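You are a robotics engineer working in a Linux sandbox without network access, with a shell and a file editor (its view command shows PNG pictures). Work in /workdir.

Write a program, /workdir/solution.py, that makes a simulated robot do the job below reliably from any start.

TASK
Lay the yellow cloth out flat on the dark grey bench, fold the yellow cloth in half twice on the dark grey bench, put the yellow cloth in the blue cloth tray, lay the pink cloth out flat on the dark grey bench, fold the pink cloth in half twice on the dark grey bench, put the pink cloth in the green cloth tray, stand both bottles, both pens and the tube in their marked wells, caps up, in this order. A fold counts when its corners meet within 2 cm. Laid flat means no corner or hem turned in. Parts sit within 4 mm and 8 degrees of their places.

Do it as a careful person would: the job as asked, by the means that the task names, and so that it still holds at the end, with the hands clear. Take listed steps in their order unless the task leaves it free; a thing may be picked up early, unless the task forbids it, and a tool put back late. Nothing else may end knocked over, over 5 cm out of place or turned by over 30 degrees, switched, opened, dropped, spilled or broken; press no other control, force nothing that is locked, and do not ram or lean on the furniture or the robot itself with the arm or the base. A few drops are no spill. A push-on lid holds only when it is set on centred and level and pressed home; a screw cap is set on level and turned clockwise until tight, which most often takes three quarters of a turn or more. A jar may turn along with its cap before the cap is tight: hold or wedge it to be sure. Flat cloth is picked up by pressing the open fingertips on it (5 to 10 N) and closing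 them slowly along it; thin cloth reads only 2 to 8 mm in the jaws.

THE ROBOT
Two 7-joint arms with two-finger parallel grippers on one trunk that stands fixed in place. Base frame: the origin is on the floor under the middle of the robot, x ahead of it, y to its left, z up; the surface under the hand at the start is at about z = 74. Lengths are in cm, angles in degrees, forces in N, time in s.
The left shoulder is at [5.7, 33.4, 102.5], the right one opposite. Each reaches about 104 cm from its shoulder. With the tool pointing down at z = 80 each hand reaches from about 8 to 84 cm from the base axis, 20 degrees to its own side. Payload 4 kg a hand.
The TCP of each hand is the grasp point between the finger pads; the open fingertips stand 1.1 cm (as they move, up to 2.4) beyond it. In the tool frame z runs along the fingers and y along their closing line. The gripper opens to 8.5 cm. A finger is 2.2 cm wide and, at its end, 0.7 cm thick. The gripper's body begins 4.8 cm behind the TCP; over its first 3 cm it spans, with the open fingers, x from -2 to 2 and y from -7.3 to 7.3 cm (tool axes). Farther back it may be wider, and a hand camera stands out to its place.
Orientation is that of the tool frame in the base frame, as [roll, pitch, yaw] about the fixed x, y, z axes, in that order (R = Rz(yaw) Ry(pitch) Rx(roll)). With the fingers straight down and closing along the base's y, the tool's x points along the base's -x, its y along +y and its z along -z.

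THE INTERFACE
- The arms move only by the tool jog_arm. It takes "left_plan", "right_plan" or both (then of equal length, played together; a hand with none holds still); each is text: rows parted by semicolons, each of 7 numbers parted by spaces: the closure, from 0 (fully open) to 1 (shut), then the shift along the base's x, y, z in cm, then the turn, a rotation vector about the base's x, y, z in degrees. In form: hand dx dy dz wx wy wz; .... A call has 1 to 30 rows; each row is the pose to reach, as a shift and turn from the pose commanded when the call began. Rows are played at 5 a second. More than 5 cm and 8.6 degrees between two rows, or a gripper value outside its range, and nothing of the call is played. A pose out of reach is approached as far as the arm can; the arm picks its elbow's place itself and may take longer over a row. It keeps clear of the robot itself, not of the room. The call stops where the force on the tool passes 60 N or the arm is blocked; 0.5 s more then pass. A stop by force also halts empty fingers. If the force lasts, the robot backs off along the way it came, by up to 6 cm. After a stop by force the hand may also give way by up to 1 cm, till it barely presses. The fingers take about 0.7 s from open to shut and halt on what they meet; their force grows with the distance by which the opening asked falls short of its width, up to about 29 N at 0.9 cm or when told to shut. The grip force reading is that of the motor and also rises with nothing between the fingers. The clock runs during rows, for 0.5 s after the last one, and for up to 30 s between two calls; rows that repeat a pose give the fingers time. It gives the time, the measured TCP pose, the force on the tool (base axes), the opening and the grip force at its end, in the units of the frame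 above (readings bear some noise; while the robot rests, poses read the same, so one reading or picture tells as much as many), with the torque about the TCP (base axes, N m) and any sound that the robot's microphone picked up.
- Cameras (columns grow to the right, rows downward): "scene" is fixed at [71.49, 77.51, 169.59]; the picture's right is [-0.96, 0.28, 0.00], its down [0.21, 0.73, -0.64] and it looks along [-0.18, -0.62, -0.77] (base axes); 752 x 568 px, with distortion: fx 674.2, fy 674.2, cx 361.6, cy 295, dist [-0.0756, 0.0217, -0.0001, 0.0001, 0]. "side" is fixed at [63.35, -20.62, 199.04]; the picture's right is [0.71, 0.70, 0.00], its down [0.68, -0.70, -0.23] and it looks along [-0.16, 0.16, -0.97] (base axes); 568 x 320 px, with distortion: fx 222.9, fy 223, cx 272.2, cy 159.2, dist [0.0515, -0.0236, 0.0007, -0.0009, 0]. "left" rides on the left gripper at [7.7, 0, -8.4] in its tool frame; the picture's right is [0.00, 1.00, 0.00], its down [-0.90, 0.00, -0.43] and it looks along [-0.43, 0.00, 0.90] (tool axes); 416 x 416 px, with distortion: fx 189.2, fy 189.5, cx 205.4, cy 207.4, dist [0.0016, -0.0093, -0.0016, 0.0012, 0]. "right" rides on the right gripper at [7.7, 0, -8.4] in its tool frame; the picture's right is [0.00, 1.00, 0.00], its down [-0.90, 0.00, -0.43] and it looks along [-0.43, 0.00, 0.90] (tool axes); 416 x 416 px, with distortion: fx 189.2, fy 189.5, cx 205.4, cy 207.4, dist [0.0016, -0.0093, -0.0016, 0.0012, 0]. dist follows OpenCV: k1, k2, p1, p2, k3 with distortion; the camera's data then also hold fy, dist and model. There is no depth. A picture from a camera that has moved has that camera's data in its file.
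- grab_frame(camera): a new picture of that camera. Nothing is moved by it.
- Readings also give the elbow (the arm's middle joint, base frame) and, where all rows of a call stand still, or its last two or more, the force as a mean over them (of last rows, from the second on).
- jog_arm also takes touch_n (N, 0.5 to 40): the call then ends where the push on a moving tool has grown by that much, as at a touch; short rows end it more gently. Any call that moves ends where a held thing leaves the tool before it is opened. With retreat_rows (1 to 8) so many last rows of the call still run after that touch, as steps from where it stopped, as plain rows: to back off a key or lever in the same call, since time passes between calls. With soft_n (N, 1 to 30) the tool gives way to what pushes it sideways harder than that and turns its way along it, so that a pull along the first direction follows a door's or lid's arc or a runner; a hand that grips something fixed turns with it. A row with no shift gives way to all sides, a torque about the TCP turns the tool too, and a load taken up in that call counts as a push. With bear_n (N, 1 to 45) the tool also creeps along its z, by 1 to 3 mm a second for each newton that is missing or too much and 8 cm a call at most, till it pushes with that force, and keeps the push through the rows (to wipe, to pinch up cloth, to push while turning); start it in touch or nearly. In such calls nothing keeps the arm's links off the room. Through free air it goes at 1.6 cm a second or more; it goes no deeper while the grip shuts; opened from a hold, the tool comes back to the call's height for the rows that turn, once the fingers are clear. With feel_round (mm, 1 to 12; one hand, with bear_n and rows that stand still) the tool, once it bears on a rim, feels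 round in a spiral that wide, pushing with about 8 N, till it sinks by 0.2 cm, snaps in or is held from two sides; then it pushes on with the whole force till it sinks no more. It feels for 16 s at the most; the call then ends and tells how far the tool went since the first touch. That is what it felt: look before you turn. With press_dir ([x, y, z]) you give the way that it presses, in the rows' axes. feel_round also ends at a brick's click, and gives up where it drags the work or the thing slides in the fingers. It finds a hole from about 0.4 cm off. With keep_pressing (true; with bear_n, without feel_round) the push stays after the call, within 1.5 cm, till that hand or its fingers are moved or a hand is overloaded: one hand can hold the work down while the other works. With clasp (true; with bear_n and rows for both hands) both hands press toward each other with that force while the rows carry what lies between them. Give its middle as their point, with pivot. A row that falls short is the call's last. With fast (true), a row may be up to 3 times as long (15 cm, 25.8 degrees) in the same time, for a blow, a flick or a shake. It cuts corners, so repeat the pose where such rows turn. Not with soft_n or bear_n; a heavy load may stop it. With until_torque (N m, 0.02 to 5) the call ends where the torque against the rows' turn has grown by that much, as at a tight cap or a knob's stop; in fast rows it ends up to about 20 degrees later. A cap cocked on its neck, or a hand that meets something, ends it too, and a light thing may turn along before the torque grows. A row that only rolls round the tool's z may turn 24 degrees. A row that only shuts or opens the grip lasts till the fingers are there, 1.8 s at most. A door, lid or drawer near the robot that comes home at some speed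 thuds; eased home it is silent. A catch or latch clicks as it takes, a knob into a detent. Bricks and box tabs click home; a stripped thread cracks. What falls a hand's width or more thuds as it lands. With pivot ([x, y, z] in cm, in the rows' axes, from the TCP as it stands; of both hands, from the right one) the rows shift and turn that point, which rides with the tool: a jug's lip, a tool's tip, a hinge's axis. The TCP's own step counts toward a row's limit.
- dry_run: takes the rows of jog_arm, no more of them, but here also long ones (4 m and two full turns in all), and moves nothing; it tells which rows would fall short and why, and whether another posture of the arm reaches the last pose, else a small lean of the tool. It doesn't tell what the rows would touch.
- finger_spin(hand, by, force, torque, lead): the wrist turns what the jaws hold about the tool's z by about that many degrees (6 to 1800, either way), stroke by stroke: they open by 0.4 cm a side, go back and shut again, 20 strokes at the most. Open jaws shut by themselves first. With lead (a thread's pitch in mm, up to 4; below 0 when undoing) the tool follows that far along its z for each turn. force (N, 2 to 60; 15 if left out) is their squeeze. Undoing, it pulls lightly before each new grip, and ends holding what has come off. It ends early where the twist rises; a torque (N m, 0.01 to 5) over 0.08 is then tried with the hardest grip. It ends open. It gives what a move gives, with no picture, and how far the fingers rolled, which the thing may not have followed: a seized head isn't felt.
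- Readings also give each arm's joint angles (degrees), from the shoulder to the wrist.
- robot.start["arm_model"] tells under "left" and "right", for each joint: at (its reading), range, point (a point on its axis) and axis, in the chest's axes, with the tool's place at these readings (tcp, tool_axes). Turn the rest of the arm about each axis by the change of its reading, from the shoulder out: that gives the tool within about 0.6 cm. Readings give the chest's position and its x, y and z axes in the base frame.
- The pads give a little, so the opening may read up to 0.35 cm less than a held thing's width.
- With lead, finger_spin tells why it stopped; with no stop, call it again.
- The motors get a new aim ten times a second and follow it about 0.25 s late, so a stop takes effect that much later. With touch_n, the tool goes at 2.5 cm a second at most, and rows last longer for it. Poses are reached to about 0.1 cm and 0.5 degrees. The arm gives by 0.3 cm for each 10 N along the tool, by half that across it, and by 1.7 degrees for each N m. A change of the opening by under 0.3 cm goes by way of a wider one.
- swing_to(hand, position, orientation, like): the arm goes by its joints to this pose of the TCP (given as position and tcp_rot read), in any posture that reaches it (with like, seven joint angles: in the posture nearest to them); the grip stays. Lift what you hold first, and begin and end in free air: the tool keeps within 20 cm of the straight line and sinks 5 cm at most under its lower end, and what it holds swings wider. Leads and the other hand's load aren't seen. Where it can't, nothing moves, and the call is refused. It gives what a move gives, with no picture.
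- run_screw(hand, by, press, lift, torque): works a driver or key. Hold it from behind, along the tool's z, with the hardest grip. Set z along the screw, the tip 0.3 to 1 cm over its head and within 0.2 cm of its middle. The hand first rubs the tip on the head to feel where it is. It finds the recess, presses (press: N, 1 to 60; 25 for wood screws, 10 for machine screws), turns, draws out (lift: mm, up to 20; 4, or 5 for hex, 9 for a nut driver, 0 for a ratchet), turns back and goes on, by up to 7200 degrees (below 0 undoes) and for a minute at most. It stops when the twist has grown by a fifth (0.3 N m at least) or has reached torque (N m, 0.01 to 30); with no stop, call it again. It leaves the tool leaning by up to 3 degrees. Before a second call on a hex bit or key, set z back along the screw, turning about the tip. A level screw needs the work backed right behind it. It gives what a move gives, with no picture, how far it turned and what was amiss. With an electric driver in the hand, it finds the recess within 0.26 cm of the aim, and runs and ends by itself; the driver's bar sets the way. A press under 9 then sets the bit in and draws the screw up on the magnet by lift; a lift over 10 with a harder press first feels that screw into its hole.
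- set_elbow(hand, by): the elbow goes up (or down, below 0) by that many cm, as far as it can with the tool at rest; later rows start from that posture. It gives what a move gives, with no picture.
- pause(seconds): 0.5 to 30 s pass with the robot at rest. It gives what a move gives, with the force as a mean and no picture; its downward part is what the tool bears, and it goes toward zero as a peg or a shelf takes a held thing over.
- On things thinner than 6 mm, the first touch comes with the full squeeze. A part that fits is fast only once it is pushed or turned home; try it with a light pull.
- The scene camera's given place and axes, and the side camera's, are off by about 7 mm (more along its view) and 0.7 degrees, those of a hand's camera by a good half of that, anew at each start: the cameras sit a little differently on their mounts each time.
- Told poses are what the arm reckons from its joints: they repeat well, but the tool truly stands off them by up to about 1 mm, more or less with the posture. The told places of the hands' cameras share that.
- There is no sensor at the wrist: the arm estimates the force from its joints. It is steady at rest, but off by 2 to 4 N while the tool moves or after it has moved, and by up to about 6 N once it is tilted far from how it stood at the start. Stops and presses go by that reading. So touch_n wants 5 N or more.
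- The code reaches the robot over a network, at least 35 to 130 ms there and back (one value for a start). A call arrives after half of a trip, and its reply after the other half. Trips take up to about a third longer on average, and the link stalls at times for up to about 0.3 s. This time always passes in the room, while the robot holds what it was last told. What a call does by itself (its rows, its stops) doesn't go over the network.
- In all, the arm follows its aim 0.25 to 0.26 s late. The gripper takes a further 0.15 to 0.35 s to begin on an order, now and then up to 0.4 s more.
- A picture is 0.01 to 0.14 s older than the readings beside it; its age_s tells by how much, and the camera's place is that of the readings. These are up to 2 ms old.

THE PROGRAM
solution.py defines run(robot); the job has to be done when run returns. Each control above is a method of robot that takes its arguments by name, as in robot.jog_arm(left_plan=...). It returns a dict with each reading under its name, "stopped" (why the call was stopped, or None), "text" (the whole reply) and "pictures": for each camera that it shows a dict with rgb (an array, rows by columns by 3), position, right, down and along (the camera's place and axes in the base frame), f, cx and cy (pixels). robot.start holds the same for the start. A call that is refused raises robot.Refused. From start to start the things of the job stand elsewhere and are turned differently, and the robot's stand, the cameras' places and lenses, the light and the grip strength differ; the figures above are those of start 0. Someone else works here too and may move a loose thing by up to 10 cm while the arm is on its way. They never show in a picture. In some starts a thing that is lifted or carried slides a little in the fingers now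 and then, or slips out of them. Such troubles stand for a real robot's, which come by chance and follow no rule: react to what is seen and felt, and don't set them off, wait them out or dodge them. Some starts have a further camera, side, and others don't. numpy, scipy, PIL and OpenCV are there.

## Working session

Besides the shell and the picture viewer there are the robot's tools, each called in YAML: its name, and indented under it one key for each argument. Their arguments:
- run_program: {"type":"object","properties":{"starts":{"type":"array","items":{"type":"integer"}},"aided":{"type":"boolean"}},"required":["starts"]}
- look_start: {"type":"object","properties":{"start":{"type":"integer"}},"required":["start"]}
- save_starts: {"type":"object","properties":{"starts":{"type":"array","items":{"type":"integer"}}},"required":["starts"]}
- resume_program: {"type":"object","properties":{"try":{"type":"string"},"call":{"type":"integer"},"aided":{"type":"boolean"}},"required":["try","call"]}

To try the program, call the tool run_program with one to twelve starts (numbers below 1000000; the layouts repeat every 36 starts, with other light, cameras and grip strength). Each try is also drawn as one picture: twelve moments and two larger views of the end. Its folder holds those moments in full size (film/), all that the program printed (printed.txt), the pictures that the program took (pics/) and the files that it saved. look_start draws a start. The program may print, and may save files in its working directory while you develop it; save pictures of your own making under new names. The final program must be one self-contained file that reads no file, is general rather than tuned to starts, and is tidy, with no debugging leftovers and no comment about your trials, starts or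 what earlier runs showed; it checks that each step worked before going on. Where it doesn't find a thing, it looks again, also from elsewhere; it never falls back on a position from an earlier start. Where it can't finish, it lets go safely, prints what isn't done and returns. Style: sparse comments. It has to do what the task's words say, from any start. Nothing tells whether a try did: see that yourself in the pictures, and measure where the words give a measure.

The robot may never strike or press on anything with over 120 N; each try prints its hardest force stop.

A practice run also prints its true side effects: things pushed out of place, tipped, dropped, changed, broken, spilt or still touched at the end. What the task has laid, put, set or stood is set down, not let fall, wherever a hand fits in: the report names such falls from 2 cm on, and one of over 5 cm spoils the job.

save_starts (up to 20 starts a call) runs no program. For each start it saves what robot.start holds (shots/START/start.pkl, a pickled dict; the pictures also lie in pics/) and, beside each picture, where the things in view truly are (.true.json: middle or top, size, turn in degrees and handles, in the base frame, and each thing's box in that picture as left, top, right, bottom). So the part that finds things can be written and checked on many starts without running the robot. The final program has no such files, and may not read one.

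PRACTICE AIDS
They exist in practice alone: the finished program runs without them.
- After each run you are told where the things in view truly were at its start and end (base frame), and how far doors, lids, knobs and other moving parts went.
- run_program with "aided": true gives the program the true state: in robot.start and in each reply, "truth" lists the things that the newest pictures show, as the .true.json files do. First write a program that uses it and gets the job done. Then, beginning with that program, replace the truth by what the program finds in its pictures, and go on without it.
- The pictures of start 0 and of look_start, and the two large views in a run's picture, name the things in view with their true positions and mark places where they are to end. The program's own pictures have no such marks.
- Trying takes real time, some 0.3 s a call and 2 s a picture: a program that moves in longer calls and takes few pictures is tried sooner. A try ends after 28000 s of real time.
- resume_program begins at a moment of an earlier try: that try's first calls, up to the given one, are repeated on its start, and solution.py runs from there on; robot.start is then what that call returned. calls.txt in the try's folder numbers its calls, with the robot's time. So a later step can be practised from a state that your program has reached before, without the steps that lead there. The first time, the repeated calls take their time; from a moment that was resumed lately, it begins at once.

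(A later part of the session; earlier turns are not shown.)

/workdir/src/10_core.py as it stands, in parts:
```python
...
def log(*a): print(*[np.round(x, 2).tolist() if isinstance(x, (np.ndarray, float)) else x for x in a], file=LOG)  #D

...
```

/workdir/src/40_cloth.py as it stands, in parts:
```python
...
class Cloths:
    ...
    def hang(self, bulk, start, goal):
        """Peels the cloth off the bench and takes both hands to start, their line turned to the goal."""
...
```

```bash
cd /workdir; python3 dev/r2.py 050 2>&1 | cut -c1-220 | head -220
```

```text
runs/050_start1 208 PARK@12 197 PARK@23 
  DONE the @23 t=51
    222 >fp SHORT@27+ 497 >ff- 639 >ffW- 744F c3:0.3 c0:0.1 c2:0.2 c1:2.2^ @82EAR caught 745F c3:0.2 c0:0.1 c2:0.2 c1:1.2^ @102EAR missed >ffW-X 630 >ffW+ 744F c2:0.4 c1:0.6 c3:-0.1 c0:-0.1 
   @147 FOLD1/4.5 lean28 378(h1.6,1.1) 395 >pp- 497 >ff+ 733F c3:1.3 c2:0.0 c0:0.0 c1:2.3 >ffW+X 603 >ff- 740F c0:0.1 c1:1.3^ c3:1.0^ c2:0.1 @246EAR caught 740F c0:-0.0 c1:0.7^ c3:1.0^ c2:0.2 >ffW+ 744F c0:0.2 c1:1.0^ c3
   @331 FOLD1/4.5 lean28 378(h0.6,0.8) 
   @347 FOLD2/7.2 lean28 193(q5.6) NOSE@367 183(q1.9) STOWED@382 
  DONE yellow @382 t=801
    207 >fp+ 290 >pf- 402 >ff- 586 >ffW+ 653 >ffW- 750F c1:-0.0 c0:0.4 c2:0.6^ c3:-0.1 
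   @479 FOLD1/7.2 MOVED 742F c1:0.0 c0:0.3 c2:0.6^ c3:-0.1 
   @491 FOLD1/4.5 MOVED 743F c1:0.1 c0:0.3 c2:0.6^ c3:-0.1 
   @503 FOLD1/4.5 MOVED 742F c1:0.0 c0:0.3 c2:0.6^ c3:-0.1 
   @515 FOLD1/7.2 MOVED 744F c1:0.0 c0:0.3 c2:0.7^ c3:-0.1 
   @527 FOLD1/4.5 MOVED 743F c1:0.0 c0:0.3 c2:0.6^ c3:-0.0 
   @539 FOLD1/4.5 MOVED 742F c1:0.1 c0:0.3 c2:0.6^ c3:-0.0 
   @551 FOLD1/7.2 MOVED 743F c1:0.1 c0:0.3 c2:0.6^ c3:-0.1 
   @563 FOLD1/4.5 MOVED 743F c1:0.1 c0:0.3 c2:0.6^ c3:-0.2 
   @575 FOLD1/4.5 MOVED 743F c1:0.1 c0:0.3 c2:0.6^ c3:-0.2 
   @587 FOLD1/7.2 MOVED 742F c1:0.0 c0:0.3 c2:0.6^ c3:-0.0 
   @599 FOLD1/4.5 MOVED 742F c1:0.0 c0:0.3 c2:0.6^ c3:-0.0 
   @611 FOLD1/4.5 MOVED 743F c1:0.1 c0:0.3 c2:0.6^ c3:-0.1 
   @623 FOLD1/7.2 MOVED 743F c1:0.1 c0:0.3 c2:0.6^ c3:-0.2 
   @635 FOLD1/4.5 MOVED 742F c1:0.1 c0:0.3 c2:0.6^ c3:-0.2 
   @647 FOLD1/4.5 MOVED 744F c1:0.0 c0:0.3 c2:0.6^ c3:-0.1 
   @659 FOLD1/7.2 MOVED 744F c1:0.0 c0:0.3 c2:0.6^ c3:-0.1 
   @671 FOLD1/4.5 MOVED 743F c1:0.1 c0:0.3 c2:0.7^ c3:-0.2 
   @683 FOLD1/4.5 MOVED 743F c1:0.0 c0:0.3 c2:0.6^ c3:-0.1 
   @695 FOLD1/7.2 MOVED 743F c1:0.0 c0:0.3 c2:0.6^ c3:-0.0 
   @707 FOLD1/4.5 MOVED 744F c1:0.1 c0:0.3 c2:0.6^ c3:-0.1 
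   @719 FOLD1/4.5 MOVED 744F c1:-0.1 c0:0.3 c2:0.6^ c3:-0.1 
   @731 FOLD1/7.2 MOVED 743F c1:0.1 c0:0.3 c2:0.6^ c3:0.0 
   @743 FOLD1/4.5 MOVED 743F c1:0.1 c0:0.3 c2:0.6^ c3:-0.2 
   @755 FOLD1/4.5 MOVED 743F c1:0.1 c0:0.3 c2:0.7^ c3:-0.1 
   @767 FOLD1/7.2 MOVED END@770
runs/050_start11 206 PARK@24 253 PARK@35 
  DONE the @35 t=73
    235 >pp+ 364 >ffW- 761F c1:0.4^ c2:0.2 c0:-0.0 c3:0.4 
   @76 FOLD1/4.5 lean28 386(h0.3,0.5) 
   @92 FOLD2/7.2 lean21 207(q5.8) 155(q5.3) >pf- 422 >pf+ 482 >pf- 561! 567 >ffW+ 745 >ffW- 759F c2:-0.1 c3:0.1^ c1:0.6^ c0:0.4^ 
   @212 FOLD1/4.5 lean28 389(h0.4,0.8) 
   @228 FOLD2/7.2 lean21 199(q4.8) 211 >fp+ 342 >fp- 439 >ffW- 704 >ffW+ 748F c3:1.3^ c2:0.2 c0:0.0 c1:1.0 @335EAR caught 743F c3:0.1 c2:0.1 c0:-0.0 c1:1.0 @355EAR missed >ffW- 763F c3:0.1 c2:0.2 c0:0.0 c1:0.4 
   @387 FOLD1/7.2 lean28 356(h0.8,2.8) 240 >fp- 372(h3.1,1.7) >ffW+ 706 >ffW- 765F c1:-0.1 c0:0.1 c2:0.7^ c3:0.4 
   @470 FOLD1/4.5 lean28 376(h1.8,0.9) 
   @486 FOLD2/7.2 SHORT@487 lean21 197(q4.5) 177(q6.1) >pf END@541
runs/050_start14 209 PARK@12 197 PARK@26 
  DONE the @26 t=69
    188 >fp+ 265 >fp SHORT@46 SHORT@48 SHORT@58 306 >fp- 523 >ff+ 594 >ffW- 466 >ffW- 417 >ffW- 389 >ffW- 378 >fp- 387 >fetch 324 >fp- 301 >pp+ 642 >ffW- 739 >ffW- 736 >ffW- 734 >ffW- 663 >ffW- 729F c3:0.0 c2:-0.0 c0:0.1
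runs/050_start20 195 PARK@24 157 PARK@35 
  DONE the @35 t=72
    209 >pp+ 577 >ffW- 749F c0:-0.1 c1:0.3^ c3:0.7^ c2:0.0 
   @80 FOLD1/4.5 lean28 380(h0.8,0.3) 
   @96 FOLD2/7.2 lean28 205(q5.4) 223(q6.6) >pf+ 468 >ff- 399 >fp+ 445 >ffW- 732F c3:-0.0 c0:0.0 c2:0.2 c1:0.3^ 
   @205 FOLD1/4.5 lean28 379(h0.3,0.2) 
   @221 FOLD2/7.2 SHORT@222 SHORT@232 lean28 196(q2.5) 177 >fp- 251 >pp+ 646 >ffW- 744F c3:0.3 c2:0.2 c0:0.2 c1:0.1 
   @310 FOLD1/7.2 lean28 330(h0.3,0.5) 260 >fp+ 346 >fp- 448 >ff+ 680 >ffW- 734F c2:0.2 c1:-0.2 c3:-0.2 c0:0.5 
   @421 FOLD1/4.5 lean28 379(h0.5,0.5) 
   @437 FOLD2/7.2 SHORT@438 lean28 181(q1.2) 159 >pf END@474
runs/050_start26 200 PARK@24 160 PARK@35 
  DONE the @35 t=77
    230 >pf+ 497 >fp- 665 >ffW+ 741F c0:0.0 c1:0.9^ c3:1.1^ c2:-0.2 @98EAR caught 746F c0:-0.1 c1:0.9^ c3:0.3 c2:-0.2 @118EAR caught SHORT@127 SHORT@129 SHORT@130 SHORT@131 746F c0:-0.0 c1:0.3^ c3:0.3 c2:-0.2 
   @140 FOLD1/4.5 lean28 382(h0.9,0.8) 
   @156 FOLD2/7.2 lean28 203(q6.3) NOSE@176 301!(h1.9,5.1) STOWED@192 150 94(q7.2) >fetch 313! 115 >fetch 154! 166 >fetch 157! 176 >fetch 174! 176 >fetch 159! 178 >fetch 160! 178 >fetch 173! 177 >fetch 174! 178 >fetch 17
runs/050_start30 219 PARK@12 212 PARK@23 
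  DONE the @23 t=49
    231 >pf- 256 >pf+ 509 >ff- 753F c1:1.3^ c2:0.1 c0:0.2 c3:0.3 @81EAR missed >ffW-X 621 >ff+ 714 >ffW- 747F c0:0.1 c3:0.1 c1:0.4 c2:0.0 
   @142 FOLD1/7.2 lean28 340(h0.7,0.4) 205 >pp- 281 >pp+ 375 >pf- 513 >ffW- 744F c0:-0.3 c3:0.3^ c1:1.9 c2:-0.0 @259EAR caught 747F c0:-0.3 c3:0.4^ c1:2.9 c2:0.1 @279EAR missed >ffW+X 659 >ff- 743F c1:1.5^ c2:0.1 c0:0.3 
   @436 FOLD1/4.5 lean28 380(h0.5,0.9) 
   @452 FOLD2/7.2 SHORT@453 lean28 208(q5.6) 340 >fp- 595 >ffW+ 754F c0:0.1 c1:1.7^ c3:1.1^ c2:-0.1 @530EAR caught 758F c0:0.0 c1:0.9^ c3:1.2^ c2:-0.1 @550EAR END@550
runs/050_start33 207 PARK@36 186 PARK@47 
  DONE the @47 t=94
    244 >fp+ 475 >ffW- 752F c3:0.2 c0:-0.1 c2:0.1 c1:1.3^ @90EAR caught 753F c3:0.2 c0:-0.0 c2:-0.0 c1:0.3 
   @110 FOLD1/4.5 lean28 369(h0.4,0.9) 
   @126 FOLD2/7.2 lean28 SHORT@142 190(q1.6) NOSE@147 182(q1.1) STOWED@162 
  DONE yellow @162 t=339
    191 >fetch 249 >pp+ 415 >pf- 266 >ffW- 284 >pf+ 490 >ffW- 759F c2:-0.1 c3:0.4^ c1:0.0 c0:0.5^ 
   @269 FOLD1/4.5 lean28 381(h0.5,0.3) 
   @285 FOLD2/7.2 SHORT@286 SHORT@295 SHORT@296 SHORT@298 SHORT@299 SHORT@300 147(q6.4) 143 >fetch 210 >pp+ 472 >ffW- 761F c2:0.1 c3:0.7^ c1:-0.1 c0:0.3^ 
   @362 FOLD1/7.2 lean28 383(h2.9,0.4) 
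   @381 FOLD2/7.2 SHORT@382 lean28 190(q4.5) 199 >fp+ 241 >fp- 408! 414 >pf+ 443 >pp END@486
runs/050_start44 228 PARK@36 157 PARK@47 
  DONE the @47 t=92
    208 CROWDED@50 156 PARK@86 207 >pf+ 342 >pf+ 442 >fp- 604 >ffW+ 723 >ffW- 740F c2:0.2^ c3:0.2^ c1:-0.0 c0:-0.1 
   @188 FOLD1/4.5 lean28 365(h0.3,1.3) 
   @204 FOLD2/7.2 SHORT@205 SHORT@214 SHORT@217 SHORT@218 SHORT@219 131(q6.3) 176 >fetch 205 >fp- 392 >fp- 418 >ff+ 732 >ffW- 743F c1:0.0^ c2:0.4^ c0:0.1 c3:1.0^ @324EAR caught 751F c1:-0.0^ c2:0.4^ c0:0.0 c3:0.4^ 
   @344 FOLD1/7.2 lean28 363(h0.6,1.8) 293 >pf- 477 >ff+ 725F c2:0.0 c1:0.1 c3:1.3 c0:0.1^ @417EAR missed >ffW+X 598 >ffW- 727 >ffW+ 726F c3:0.9^ c0:0.5 c2:0.3^ c1:-0.2 @481EAR caught 734F c3:0.3^ c0:0.5 c2:0.2^ c1:-0.0 
   @501 FOLD1/4.5 lean28 362 
   @517 FOLD2/7.2 SHORT@518 SHORT@519 SHORT@520 lean28 END@535
runs/050_start47 208 PARK@25 287 PARK@36 
  DONE the @36 t=85
    232 >pf- 388 >fp+ 591 >ffW- 742F c1:0.3^ c2:0.2 c0:-0.1 c3:2.0^ @93EAR caught 742F c1:0.2^ c2:0.2 c0:-0.1 c3:0.9^ @113EAR missed >ffW+ 741 >ffW- 761F c2:-0.2 c3:-0.0 c1:0.4 c0:0.1 
   @161 FOLD1/4.5 lean28 379(h0.3,0.4) 
   @177 FOLD2/7.2 lean21 201(q4.3) 239 >pf+ 251 >pf+ 533 >ffW- 755F c3:0.1^ c0:0.1 c2:0.3 c1:-0.1 
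   @276 FOLD1/7.2 lean28 342(h0.5,0.5) 297 >pf- 386 >pf+ 611 >pf- 664 >ffW+ 740F c3:1.4 c2:0.2 c0:0.4 c1:-0.1 @387EAR missed >ffW+X 608 >ffW- 738 >ffW+ 728 >ffW- 737F c3:0.8^ c0:-0.0 c2:0.3 c1:0.1^ 
   @464 FOLD1/4.5 lean28 366(h0.8,2.4) 
   @480 FOLD2/7.2 lean21 187(q4.6) 231 >pp- 344 >pf END@533
runs/050_start5 213 PARK@12 177 PARK@23 
  DONE the @23 t=48
    216 >pp+ 358 >pp- 686 >ffW+ 660 >ffW+ 743F c2:0.2 c3:0.2 c1:0.1 c0:-0.2 
   @98 FOLD1/4.5 lean28 377(h0.9,0.4) 
   @114 FOLD2/7.2 SHORT@123 SHORT@124 SHORT@126 SHORT@127 SHORT@128 159 307 >fp+ 322 >pf- 632 >ff+ 690 >ffW- 733 >ffW+ 745F c1:1.1 c2:0.1 c0:0.2 c3:0.2 @244EAR missed >ffW- 741F c0:-0.0 c1:0.3 c3:0.4 c2:0.0 
   @276 FOLD1/4.5 lean28 374(h0.6,0.9) 
   @292 FOLD2/7.2 SHORT@293 SHORT@294 SHORT@295 lean28 202(q4.8) 308(h4.1,7.6) >fp- 253 >pp+ 417 >fp+ 337 >pp+ 259 >pp- 602 >ff- 744F c3:0.8 c0:0.2 c2:0.1 c1:1.0 @442EAR missed >ffW+ END@459
runs/050_start52 192 PARK@12 160 PARK@23 
  DONE the @23 t=56
    225 >fp+ 364 >fp- 692 >ffW+ 741F c1:0.4^ c2:1.0^ c0:0.2 c3:-0.2 @82EAR missed >ffW- 757F c1:0.2^ c2:0.3^ c0:0.4 c3:-0.0 
   @115 FOLD1/4.5 lean28 385(h0.6,0.8) 
   @131 FOLD2/7.2 lean28 209(q5.5) 179 >fetch 218 >pf+ 403 >pf- 534 >ffW- 419 >ffW+ 745F c2:0.9^ c3:0.8^ c1:-0.1 c0:0.1 @250EAR missed >ffW- 674 >ffW- 748F c2:0.1^ c3:0.3^ c1:0.3 c0:0.1 
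   @299 FOLD1/4.5 lean28 382(h0.8,0.9) 
   @315 FOLD2/7.2 SHORT@316 lean28 189(q2.4) NOSE@336 185(q2.1) STOWED@351 
  DONE yellow @351 t=782
    160 >fetch 247 >pf SHORT@366+ 416 >ffW- 750F c3:0.2 c2:0.1 c0:0.1 c1:1.2 >ffW-X 610 >ffW+ 761F c3:0.3 c0:0.3 c2:-0.1 c1:0.8^ 
   @440 FOLD1/7.2 lean28 372(h0.4,0.7) 186 >pp+ 324 >pp END@499
runs/050_start59 222 PARK@13 210 PARK@24 
  DONE the @24 t=68
    212 >pp+ 487 >ffW- 749F c0:0.1 c1:0.3^ c3:0.6^ c2:0.4^ 
   @61 FOLD1/4.5 lean28 378(h0.6,0.1) 
   @77 FOLD2/7.2 lean28 196(q4.8) 202 >pp SHORT@117+ 304 >fp- 319 >fp+ 295 >fp- 289 >pf+ 719 >ffW- 745F c1:0.6^ c2:0.0 c0:-0.1 c3:-0.1 
   @218 FOLD1/7.2 lean28 363(h4.1,0.6) 237 >pf END@264
```

```bash
cd /workdir; python3 dev/t17.py | cut -c1-150 | head -90; grep -h "^FOLD False" runs/050*/log.txt | cut -c1-170
```

```text
_start1 #27 nominal 3.0 actual 8.0 off [  8.  12. -13.] [ 1. -1.  1.] gap 0.7 [202, -80] 
_start1 #318 nominal 38.2  gap 13.9 [133, -150] 
_start1 #320 nominal 37.9  gap 13.8 [133, -150] 
_start1 #321 nominal 37.9  gap 13.8 [133, -150] 
_start1 #322 nominal 37.9  gap 13.8 [133, -150] 
start11 #487 nominal 13.3 actual 11.0 off [ 6.  3. -1.] [-1.  4. -0.] gap 5.3 [5, -177] 
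start14 #46 nominal 5.1 actual 12.9 off [1. 1. 0.] [  9. -11. -14.] gap 0.8 [204, -151] 
start14 #48 nominal 4.5  gap 0.2 [207, -150] 
start14 #58 nominal 7.2 actual 7.5 off [-1. -1.  1.] [  7. -11. -11.] gap 2.4 [204, -151] 
start20 #222 nominal 13.8 actual 10.7 off [11.  7. -3.] [-3.  5. -1.] gap 1.9 [0, -180] 
start20 #232 nominal 12.5 actual 9.8 off [ 3.  2. -0.] [-3.  5. -0.] gap 0.9 [0, -180] 
start20 #438 nominal 13.1 actual 10.6 off [ 6.  4. -1.] [-3.  5. -0.] gap 1.7 [-1, -181] 
start26 #127 nominal 37.8  gap 11.5 [133, -150] 
start26 #129 nominal 37.4  gap 11.3 [133, -150] 
start26 #130 nominal 37.4  gap 11.3 [133, -150] 
start26 #131 nominal 37.4  gap 11.3 [133, -150] 
start26 #454 nominal 6.2 actual 9.2 off [ 2.  2. -0.] [ 4. -4. -1.] gap 5.8 [155, -138] 
start26 #455 nominal 6.1 actual 9.0 off [ 2.  2. -0.] [ 4. -5. -1.] gap 5.1 [155, -138] 
start26 #457 nominal 6.5 actual 9.2 off [ 2.  2. -0.] [ 4. -4. -1.] gap 5.1 [155, -138] 
start26 #458 nominal 6.2 actual 9.2 off [ 2.  2. -0.] [ 4. -5. -1.] gap 5.0 [155, -138] 
start26 #459 nominal 6.2 actual 9.1 off [2. 2. 0.] [ 4. -4. -1.] gap 5.0 [155, -138] 
start30 #453 nominal 12.2 actual 10.3 off [ 9.  6. -2.] [-1.  3. -0.] gap 2.3 [1, -179] 
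start33 #51 nominal 5.4  gap 0.0 [183, -251] HIT
start33 #142 nominal 10.9 actual 10.8 off [-7. -7. -4.] [-0.  0.  0.] gap 3.0 [0, -179] 
start33 #286 nominal 12.5 actual 10.2 off [ 9.  7. -2.] [-2.  4. -0.] gap 1.6 [-1, -182] 
start33 #295 nominal 12.1 actual 10.4 off [ 9.  7. -2.] [-2.  4.  0.] gap 1.0 [-1, -180] 
start33 #296 nominal 11.1 actual 9.9 off [ 8.  9. -3.] [-1.  2.  0.] gap 1.4 [-1, -180] 
start33 #298 nominal 11.4 actual 10.3 off [ 8.  9. -3.] [-1.  2.  0.] gap 1.8 [-1, -180] 
start33 #299 nominal 11.2 actual 10.0 off [ 8.  8. -3.] [-1.  2.  1.] gap 1.8 [-1, -180] 
start33 #300 nominal 11.0 actual 9.9 off [ 8.  9. -3.] [-1.  2.  0.] gap 1.7 [-1, -180] 
start33 #382 nominal 13.1 actual 10.4 off [ 8.  7. -2.] [-2.  5. -0.] gap 2.0 [-1, -180] 
start44 #205 nominal 13.6 actual 11.1 off [13.  8. -4.] [-2.  4. -0.] gap 3.6 [-1, -181] 
start44 #214 nominal 12.5 actual 11.0 off [ 7.  5. -1.] [-2.  4. -0.] gap 1.3 [-1, -180] 
start44 #217 nominal 11.5 actual 10.3 off [ 6.  6. -1.] [-1.  3.  0.] gap 1.6 [-1, -180] 
start44 #218 nominal 11.4 actual 10.0 off [ 6.  6. -1.] [-1.  3.  0.] gap 1.5 [-1, -180] 
start44 #219 nominal 11.4 actual 10.1 off [ 6.  6. -1.] [-1.  3. -0.] gap 1.5 [-1, -180] 
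start44 #518 nominal 13.9 actual 10.8 off [15.  8. -6.] [-2.  6. -1.] gap 3.8 [2, -177] 
start44 #519 nominal 12.8 actual 10.6 off [16.  9. -7.] [-2.  4. -0.] gap 2.9 [3, -177] 
start44 #520 nominal 12.6  gap 3.4 [3, -177] 
_start5 #123 nominal 11.9 actual 10.4 off [ 7.  5. -1.] [-2.  3. -0.] gap 1.1 [0, -180] 
_start5 #124 nominal 10.5 actual 9.8 off [ 6.  6. -1.] [-1.  2.  0.] gap 1.3 [0, -180] 
_start5 #126 nominal 11.2 actual 10.6 off [ 7.  6. -1.] [-1.  2.  0.] gap 2.1 [0, -180] 
_start5 #127 nominal 10.5 actual 9.8 off [ 6.  6. -1.] [-1.  2.  0.] gap 1.9 [0, -180] 
_start5 #128 nominal 10.5 actual 9.8 off [ 6.  6. -1.] [-1.  2.  0.] gap 1.9 [0, -180] 
_start5 #293 nominal 14.6 actual 11.6 off [12.  7. -4.] [-2.  6. -1.] gap 4.0 [-1, -181] 
_start5 #294 nominal 12.5 actual 10.3 off [13.  9. -5.] [-2.  4. -0.] gap 2.2 [-1, -181] 
_start5 #295 nominal 12.3  gap 2.6 [-1, -181] 
start52 #316 nominal 13.2 actual 10.0 off [15.  8. -6.] [-2.  6. -1.] gap 2.7 [0, -180] 
start52 #366 nominal 9.6 actual 10.7 off [ 20.   8. -12.] [ 1. -2.  0.] gap 3.2 [228, -154] 
start59 #117 nominal 6.4 actual 12.3 off [3. 2. 0.] [  7. -12.  -5.] gap 1.4 [148, -134] 
start59 #255 nominal 16.6  gap -1.3 [158, -17] HIT
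start59 #256 nominal 15.8  gap -1.4 [154, -22] HIT
start59 #261 nominal 15.6  gap -2.2 [156, -22] HIT
start59 #262 nominal 13.2  gap -1.5 [159, -18] HIT
(array([  94,   75,  129,  112,  158,  166,  129,  175,  101,  230, 1255,
       1865]), array([ 0, 10, 12, 14, 15, 16, 17, 18, 19, 20, 22, 25, 99]))
FOLD False variant 7.2 [([42.3, -0.6, 75.8], 0, [8.0, 0.0]), ([53.1, -0.6, 75.8], -180, [-8.0, -0.0])]
FOLD False variant 7.2 [([38.2, -15.3, 75.8], 0, [8.0, 0.0]), ([49.0, -15.3, 75.8], -180, [-8.0, -0.0])]
FOLD False variant 7.2 [([38.1, -15.3, 75.8], 0, [8.0, -0.0]), ([49.0, -15.3, 75.8], -180, [-8.0, 0.0])]
FOLD False variant 7.2 [([38.0, -15.9, 75.8], 2, [8.0, 0.0]), ([48.9, -15.4, 75.8], -178, [-8.0, -0.0])]
FOLD False variant 7.2 [([38.8, -0.8, 75.8], 1, [8.0, 0.0]), ([49.6, -0.7, 75.8], -179, [-8.0, -0.0])]
FOLD False variant 7.2 [([38.7, -1.0, 75.8], 0, [8.0, -0.0]), ([49.5, -1.0, 75.8], -180, [-8.0, 0.0])]
FOLD False variant 7.2 [([38.7, -0.9, 75.8], -1, [8.0, -0.0]), ([49.6, -1.1, 75.8], -181, [-8.0, 0.0])]
FOLD False variant 7.2 [([42.2, -5.6, 75.8], 0, [8.0, 0.0]), ([53.1, -5.6, 75.8], -180, [-8.0, -0.0])]
FOLD False variant 7.2 [([42.2, -5.5, 75.8], 1, [8.0, 0.0]), ([53.0, -5.4, 75.8], -179, [-8.0, -0.0])]
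FOLD False variant 7.2 [([41.9, -0.7, 75.8], 2, [8.0, 0.0]), ([52.7, -0.3, 75.8], -178, [-8.0, -0.0])]
FOLD False variant 7.2 [([42.2, -0.6, 75.8], -2, [8.0, -0.0]), ([53.1, -0.9, 75.8], -182, [-8.0, 0.0])]
FOLD False variant 7.2 [([42.9, -0.9, 75.8], -1, [8.0, -0.0]), ([53.7, -1.0, 75.8], -181, [-8.0, 0.0])]
FOLD False variant 7.2 [([43.0, -5.6, 75.8], -1, [8.0, -0.0]), ([53.9, -5.7, 75.8], -181, [-8.0, 0.0])]
FOLD False variant 7.2 [([42.8, -5.7, 75.8], 3, [8.0, 0.0]), ([53.6, -5.2, 75.8], -177, [-8.0, -0.0])]
FOLD False variant 7.2 [([38.1, -15.5, 75.8], -1, [8.0, -0.0]), ([48.9, -15.6, 75.8], -181, [-8.0, 0.0])]
FOLD False variant 7.2 [([37.7, -15.2, 75.8], -1, [8.0, -0.0]), ([48.6, -15.3, 75.8], -181, [-8.0, 0.0])]
FOLD False variant 7.2 [([42.2, -5.3, 75.8], 0, [8.0, 0.0]), ([53.1, -5.3, 75.8], -180, [-8.0, -0.0])]
FOLD False variant 7.2 [([42.3, -5.2, 75.8], -1, [8.0, -0.0]), ([53.1, -5.3, 75.8], -181, [-8.0, 0.0])]
FOLD False variant 7.2 [([42.2, -5.7, 75.8], 0, [8.0, 0.0]), ([53.0, -5.7, 75.8], -180, [-8.0, -0.0])]
FOLD False variant 7.2 [([42.0, -5.7, 75.8], 0, [8.0, -0.0]), ([52.9, -5.7, 75.8], -180, [-8.0, 0.0])]
FOLD False variant 7.2 [([44.8, -10.8, 75.8], 0, [8.0, 0.0]), ([55.7, -10.8, 75.8], -180, [-8.0, -0.0])]
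```

```bash
cd /workdir; cat > dev/t18.py <<'EOF'
import sys,re,glob,ast,numpy as np
for d in sorted(sum([glob.glob(f'runs/{r}_start*') for r in sys.argv[1:]],[])):
    C=[];state=None
    for l in open(d+'/log.txt'):
        w=l.split()
        if not w: continue
        if w[0]=='CORNER':
            C=C[-3:]+[(int(w[1]),ast.literal_eval(l[l.index('['):l.index(']')+1]),float(l.split('size')[1].split()[0]),float(w[-1]))]
        elif w[0]=='FOLD' and w[1]=='True': state=[w[3],list(C)]
        elif w[0]=='RUNWAY' and state and len(state)==2: state.append(ast.literal_eval(l[l.rindex('['):l.rindex(']')+1])[0])
        elif w[0]=='SPY' and state and w[1]=='hanging' and len(state)==3 and '[' in l: state.append(np.array(ast.literal_eval(l[l.index('['):])))
        elif w[0]=='SEEN' and state:
            if len(state)==4:
                c=np.array(ast.literal_eval(l.split(' at ')[1])); span,cs,way,hang=state
                mx=np.mean([x[1][0] for x in cs]); my=np.mean([x[1][1] for x in cs]); s=''
                for side in (1,-1):
                    two=[x for x in cs if (x[1][1]-my)*side>0]; two.sort(key=lambda x:-(x[1][0]-mx)*way)
                    b,t=two; dd=c[b[0]]-c[t[0]]
                    s+=' | bottom c%d %4.1f z%4.1f top c%d %4.1f z%4.1f  b-t ahead %4.1f in %4.1f hang z %.1f %.1f'%(b[0],b[2],b[3],t[0],t[2],t[3],dd[0]*way,-dd[1]*side,hang[b[0],2]-74,hang[t[0],2]-74)
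                if span=='4.5': print(d[-7:],s)
            state=None
EOF
python3 dev/t18.py 050; grep -h -A12 "^NOSE" runs/050*/log.txt | grep -o "w[0-9.]*/[0-9]*\|NOSE" | tr '\n' ' '
```

```text
_start1  | bottom c3 -0.1 z 0.0 top c2  0.4 z 0.1  b-t ahead  0.1 in  1.1 hang z 3.0 4.0 | bottom c0 -0.1 z 0.0 top c1  0.6 z 0.0  b-t ahead  0.6 in -1.5 hang z 4.3 4.0
_start1  | bottom c3  0.3 z 0.7 top c0  0.1 z 0.0  b-t ahead -0.2 in  0.6 hang z 3.2 4.0 | bottom c2 -0.3 z 0.0 top c1  0.8 z 1.2  b-t ahead  0.1 in -0.8 hang z 2.9 3.9
start11  | bottom c0 -0.0 z 0.0 top c1  0.4 z 0.6  b-t ahead  0.1 in -0.3 hang z 3.0 3.8 | bottom c3  0.4 z 0.0 top c2  0.2 z 0.0  b-t ahead  0.3 in  0.4 hang z 3.5 3.8
start11  | bottom c1  0.6 z 1.1 top c2 -0.1 z 0.0  b-t ahead  0.6 in  0.5 hang z 3.5 3.7 | bottom c0  0.4 z 0.4 top c3  0.1 z 0.5  b-t ahead  0.4 in -0.1 hang z 3.3 3.8
start11  | bottom c2  0.7 z 0.4 top c1 -0.1 z 0.0  b-t ahead  0.9 in -0.0 hang z 3.1 3.4 | bottom c3  0.4 z 0.0 top c0  0.1 z 0.0  b-t ahead  1.6 in  0.9 hang z 4.4 4.8
start20  | bottom c0 -0.1 z 0.0 top c3  0.7 z 0.6  b-t ahead -0.2 in -0.8 hang z 2.9 4.0 | bottom c1  0.3 z 0.5 top c2  0.0 z 0.0  b-t ahead  0.1 in  0.3 hang z 3.0 3.7
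start20  | bottom c3 -0.0 z 0.0 top c2  0.2 z 0.1  b-t ahead -0.0 in  0.2 hang z 2.9 3.7 | bottom c0  0.0 z 0.0 top c1  0.3 z 0.8  b-t ahead -0.1 in -0.3 hang z 2.9 3.9
start20  | bottom c2  0.2 z 0.0 top c3 -0.2 z 0.0  b-t ahead  0.5 in -0.0 hang z 3.4 3.6 | bottom c1 -0.2 z 0.0 top c0  0.5 z 0.3  b-t ahead  0.5 in  0.0 hang z 3.2 3.9
start26  | bottom c3  0.3 z 0.3 top c0 -0.0 z 0.0  b-t ahead  0.5 in  0.7 hang z 3.2 3.5 | bottom c2 -0.2 z 0.0 top c1  0.3 z 0.4  b-t ahead  0.2 in -0.8 hang z 3.2 4.0
start30  | bottom c0  0.5 z 0.5 top c1  0.8 z 1.2  b-t ahead  0.3 in -0.4 hang z 3.6 4.0 | bottom c3  0.1 z 0.1 top c2  0.1 z 0.1  b-t ahead  0.5 in  0.8 hang z 3.3 3.8
start33  | bottom c2 -0.0 z 0.3 top c3  0.2 z 0.0  b-t ahead -0.5 in -0.7 hang z 3.1 4.5 | bottom c1  0.3 z 0.3 top c0 -0.0 z 0.0  b-t ahead  0.4 in  0.1 hang z 3.1 3.7
start33  | bottom c1  0.0 z 0.0 top c2 -0.1 z 0.0  b-t ahead  0.2 in -0.2 hang z 2.9 3.6 | bottom c0  0.5 z 0.9 top c3  0.4 z 1.1  b-t ahead  0.0 in -0.5 hang z 3.5 4.1
start44  | bottom c2  0.2 z 0.5 top c1 -0.0 z 0.2  b-t ahead -1.2 in -0.5 hang z 3.0 5.1 | bottom c3  0.2 z 0.4 top c0 -0.1 z 0.0  b-t ahead -0.0 in -0.3 hang z 3.0 3.7
start44  | bottom c3  0.3 z 1.1 top c2  0.2 z 0.6  b-t ahead  6.6 in  6.6 hang z 4.1 5.0 | bottom c0  0.5 z 0.0 top c1 -0.0 z 0.3  b-t ahead  1.0 in  0.2 hang z 3.3 4.0
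start47  | bottom c1  0.4 z 0.3 top c2 -0.2 z 0.0  b-t ahead  0.2 in  0.4 hang z 3.0 3.7 | bottom c0  0.1 z 0.0 top c3 -0.0 z 0.3  b-t ahead  0.3 in  0.0 hang z 3.0 3.8
start47  | bottom c2  0.3 z 0.0 top c3  0.8 z 1.2  b-t ahead -2.2 in -0.9 hang z 3.1 5.9 | bottom c1  0.1 z 0.5 top c0 -0.0 z 0.0  b-t ahead -0.8 in  0.0 hang z 3.2 4.6
_start5  | bottom c1  0.1 z 0.0 top c2  0.2 z 0.0  b-t ahead  0.2 in  0.4 hang z 3.1 3.7 | bottom c0 -0.2 z 0.0 top c3  0.2 z 0.2  b-t ahead  0.3 in -0.9 hang z 3.0 3.5
_start5  | bottom c3  0.4 z 0.0 top c0 -0.0 z 0.0  b-t ahead  0.2 in  0.6 hang z 3.0 3.7 | bottom c2  0.0 z 0.0 top c1  0.3 z 0.0  b-t ahead  0.0 in -0.9 hang z 2.9 3.8
start52  | bottom c0  0.4 z 0.0 top c1  0.2 z 0.6  b-t ahead  0.5 in -0.4 hang z 3.4 3.9 | bottom c3 -0.0 z 0.1 top c2  0.3 z 0.6  b-t ahead  0.1 in  0.8 hang z 2.9 3.9
start52  | bottom c1  0.3 z 0.0 top c2  0.1 z 0.6  b-t ahead  0.4 in  0.8 hang z 3.5 4.0 | bottom c0  0.1 z 0.1 top c3  0.3 z 0.7  b-t ahead  0.3 in -0.7 hang z 3.1 4.0
start59  | bottom c0  0.1 z 0.0 top c3  0.6 z 0.7  b-t ahead  0.2 in -0.6 hang z 3.1 4.5 | bottom c1  0.3 z 0.5 top c2  0.4 z 0.6  b-t ahead -0.0 in  0.1 hang z 3.2 4.3
NOSE w8.52/0 w3.24/0 w3.24/0 w3.24/0 w0.60/0 w0.29/27 w0.29/27 NOSE w8.48/0 w3.17/0 w3.17/0 w3.17/0 w1.17/21 w0.36/0 w0.39/0 w0.39/0 NOSE w8.52/0 w3.24/0 w3.24/0 w3.24/0 w0.41/6 w0.31/21 w0.31/20 NOSE w8.53/0 w3.15/0 w3.15/0 w3.15/0 w0.40/0 w0.20/39 w0.20/39 
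```

```bash
cd /workdir; cat > dev/t19.py <<'EOF'
import sys,re,glob,ast,numpy as np
for d in sorted(sum([glob.glob(f'runs/{r}_start*') for r in sys.argv[1:]],[])):
    C=[];state=None;W=None
    for l in open(d+'/log.txt'):
        w=l.split()
        if not w: continue
        if l[0]=='#' and 'jog' in l: W=re.findall(r' w([\d.]+)/',l); Y=re.findall(r' y(\S+)',l)
        if w[0]=='CORNER':
            C=C[-3:]+[(int(w[1]),ast.literal_eval(l[l.index('['):l.index(']')+1]),float(l.split('size')[1].split()[0]),float(w[-1]))]
        elif w[0]=='FOLD' and w[1]=='True': state=[w[3],list(C)]; Y0=[x[1] for x in ast.literal_eval(l[l.index('['):])] if '[' in l else None
        elif w[0]=='RUNWAY' and state and len(state)==2: state.append(ast.literal_eval(l[l.rindex('['):l.rindex(']')+1])[0])
        elif w[0]=='SPY' and state and len(state) in(3,4) and '[' in l: state.append(np.array(ast.literal_eval(l[l.index('['):]))); WW=W
        elif w[0]=='SEEN' and state:
            if len(state)==5:
                c=np.array(ast.literal_eval(l.split(' at ')[1])); span,cs,way,hang,laid=state
                mx=np.mean([x[1][0] for x in cs]); my=np.mean([x[1][1] for x in cs]); s=''
                P=np.array([x[1] for x in sorted(cs)]); face=np.sign(np.cross(np.append(P[1]-P[0],0),np.append(P[2]-P[1],0))[2])
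                c1=P[1]-[mx,my]; diag=np.sign(c1[0]*c1[1])
                for k in (hang,laid,c):
                    s+=' |'
                    for side in (1,-1):
                        two=[x for x in cs if (x[1][1]-my)*side>0]; two.sort(key=lambda x:-(x[1][0]-mx)*way)
                        b,t=two; dd=k[b[0]]-k[t[0]]
                        s+='  %4.1f,%4.1f'%(dd[0]*way,dd[1])
                if span=='4.5': print(d[-7:],'way %2d face %2d diag %2d'%(way,face,diag),s,WW,Y0)
            state=None
EOF
python3 dev/t19.py 050
```

```text
_start1 way  1 face -1 diag  1  |   2.7,-1.0  -0.2,-1.8 |   0.1,-1.2   0.7,-1.5 |   0.1,-1.1   0.6,-1.5 ['0.24', '0.19'] [87, -93]
_start1 way  1 face  1 diag  1  |   3.4,-0.8   3.1,-0.9 |  -0.3,-0.6   0.1,-0.8 |  -0.2,-0.6   0.1,-0.8 ['0.24', '0.24'] [88, -92]
start11 way  1 face  1 diag -1  |   2.5, 0.4   1.5, 0.6 |   0.1, 0.4   0.3, 0.5 |   0.1, 0.3   0.3, 0.4 ['0.26', '0.26'] [96, -84]
start11 way  1 face  1 diag  1  |   2.4,-1.4   3.1, 0.0 |   0.5,-0.5   0.4,-0.1 |   0.6,-0.5   0.4,-0.1 ['0.26', '0.26'] [91, -89]
start11 way  1 face -1 diag -1  |   1.5, 0.2   1.3, 1.7 |   1.0, 0.0   1.4, 1.2 |   0.9, 0.0   1.6, 0.9 ['0.26', '0.26'] [91, -89]
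start20 way -1 face  1 diag  1  |   1.6, 0.8   0.8, 0.3 |  -0.3, 0.8   0.1, 0.3 |  -0.2, 0.8   0.1, 0.3 ['0.23', '0.23'] [93, -87]
start20 way -1 face  1 diag -1  |   1.9,-0.2   2.2,-0.5 |  -0.0,-0.1  -0.1,-0.3 |  -0.0,-0.2  -0.1,-0.3 ['0.23', '0.23'] [93, -87]
start20 way -1 face -1 diag  1  |   0.1, 0.4   1.1, 0.3 |   0.5, 0.0   0.5, 0.0 |   0.5, 0.0   0.5, 0.0 ['0.23', '0.23'] [81, -99]
start26 way  1 face  1 diag  1  |   1.7,-0.9   1.3,-0.8 |   0.4,-0.6   0.1,-0.8 |   0.5,-0.7   0.2,-0.8 ['0.23', '0.23'] [89, -91]
start30 way  1 face  1 diag -1  |   2.6, 0.5   0.9, 0.8 |   0.3, 0.4   0.5, 0.8 |   0.3, 0.4   0.5, 0.8 ['0.24', '0.24'] [94, -86]
start33 way  1 face  1 diag -1  |   3.2, 0.9   2.8, 0.0 |  -0.5, 0.7   0.4, 0.1 |  -0.5, 0.7   0.4, 0.1 ['0.24', '0.24'] [93, -87]
start33 way  1 face  1 diag  1  |   1.2, 0.0   3.8,-0.7 |   0.2, 0.2   0.0,-0.4 |   0.2, 0.2   0.0,-0.5 ['0.24', '0.24'] [88, -92]
start44 way -1 face  1 diag  1  |   4.6, 0.9   2.3,-0.3 |  -1.4, 0.5  -0.0,-0.3 |  -1.2, 0.5  -0.0,-0.3 ['0.24', '0.24'] [92, -88]
start44 way -1 face  1 diag -1  |   5.3,-3.3   3.1, 0.0 |   6.1,-6.7   1.0, 0.1 |   6.6,-6.6   1.0, 0.2 ['0.24', '0.24'] [88, -92]
start47 way  1 face  1 diag  1  |   2.0,-0.7   1.2, 0.2 |   0.3,-0.5   0.2, 0.1 |   0.2,-0.4   0.3, 0.0 ['0.23', '0.23'] [91, -89]
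start47 way  1 face  1 diag -1  |   2.8, 1.0   1.8,-0.1 |  -2.1, 0.9  -0.8, 0.0 |  -2.2, 0.9  -0.8, 0.0 ['0.23', '0.23'] [88, -92]
_start5 way  1 face  1 diag  1  |   0.2,-0.7   1.0,-1.0 |   0.1,-0.4   0.3,-0.8 |   0.2,-0.4   0.3,-0.9 ['0.24', '0.24'] [88, -92]
_start5 way  1 face  1 diag  1  |   0.3,-0.9   2.1,-0.9 |   0.2,-0.7   0.0,-0.9 |   0.2,-0.6   0.0,-0.9 ['0.24', '0.24'] [90, -90]
start52 way  1 face  1 diag -1  |   2.3, 0.5   1.6, 0.7 |   0.5, 0.4   0.1, 0.8 |   0.5, 0.4   0.1, 0.8 ['0.25', '0.25'] [91, -89]
start52 way  1 face  1 diag  1  |   0.8,-1.5   2.6,-0.5 |   0.4,-0.7   0.3,-0.7 |   0.4,-0.8   0.3,-0.7 ['0.25', '0.25'] [92, -88]
start59 way -1 face  1 diag  1  |   2.4, 0.5   1.3, 0.0 |   0.2, 0.6   0.1, 0.1 |   0.2, 0.6  -0.0, 0.1 ['0.24', '0.24'] [83, -97]
```

```bash
cd /workdir; grep -h -B1 -A2 "left the tool" runs/050*/log.txt | grep -A2 -B1 "bear_n.*left the tool" | cut -c1-260 | head -60; grep -h "left the tool" runs/050*/log.txt | wc -l; grep -A14 "^NOSE" runs/050_start26/log.txt | cut -c1-250 | head -24
```

```text
#101 jog_ 10s t=225.1 l 38.9 -1.0 75.8 y1 l8,-0 F-1,2,7 w7.20/1 r 49.8 -0.7 75.9 y-179 l-8,0 F-0,-0,8 w7.32/2  {'bear_n': 8, 'press_dir': [0, 0, -1]} 
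#102 jog_ 7s t=227.0 l 38.9 -1.2 76.2 y1 l8,0 F-1,1,0 w5.68/2 r 49.9 -0.7 76.4 y-179 l-7,0 F-1,-0,1 w5.08/1  {'bear_n': 8, 'press_dir': [0, 0, -1]} stopped in row 3 (left hand): the held thing left the tool; the commanded pose is now the measured one
#103 jog_ 6s t=228.5 l 38.9 -1.2 76.9 y1 l8,0 F-1,0,-1 w2.08/0 r 49.9 -0.7 76.8 y-179 l-7,0 F-0,-0,-0 w2.12/1   
#104 jog_ 29s t=235.9 l 39.0 -1.2 77.0 y1 l8,0 F-2,1,0 w0.40/25 r 49.8 -0.7 76.8 y-179 l-7,0 F1,-0,1 w0.40/25   
33
NOSE [53.78, -11.8] [0.04, -1.0] lacking -0.9
#177 jog_ 5s t=375.7 l 38.0 36.1 104.0 y150 l0,0 F-0,-0,-1 w8.48/0   
#178 jog_ 2s t=378.7 r 53.9 -13.7 86.9 y-178 l-2,54 F-0,0,-3 w3.17/0   
#179 grab 1s t=378.7 right  
UNMOVED 0.04
#180 jog_ 2s t=380.6 r 53.8 -13.7 77.5 y-177 l-2,54 F-2,1,-2 w3.17/0   
#181 jog_ 3s t=382.2 r 53.9 -11.8 77.5 y-177 l-2,54 F3,-0,-2 w3.17/0   
#182 grab 2s t=382.2 right  
#183 jog_ 6s t=384.4 r 53.7 -11.9 76.6 y-178 l-2,54 F0,0,0 w1.17/21   
#184 jog_ 12s t=385.6 r 53.8 -12.1 76.6 y-179 l-1,52 F18,-16,-7 w0.36/0   stopped in row 1 (right hand): the force on the tool passed its limit at 60 N (the readings are from after the stop); the commanded pose is now the measured one
#185 jog_ 59s t=396.4 r 53.7 -12.0 76.7 y-178 l-2,54 F0,0,0 w0.39/0   
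#186 grab 2s t=396.4 right  
#187 jog_ 42s t=402.2 r 59.3 -41.8 77.9 y-180 l0,43 F-1,1,0 w0.39/0   
#188 grab 3s t=402.2 scene  
SPY in 78.2 [[55.3, -25.7, 74.6], [51.3, -33.6, 74.5], [56.6, -27.0, 74.5], [55.5, -26.1, 74.5]]
```

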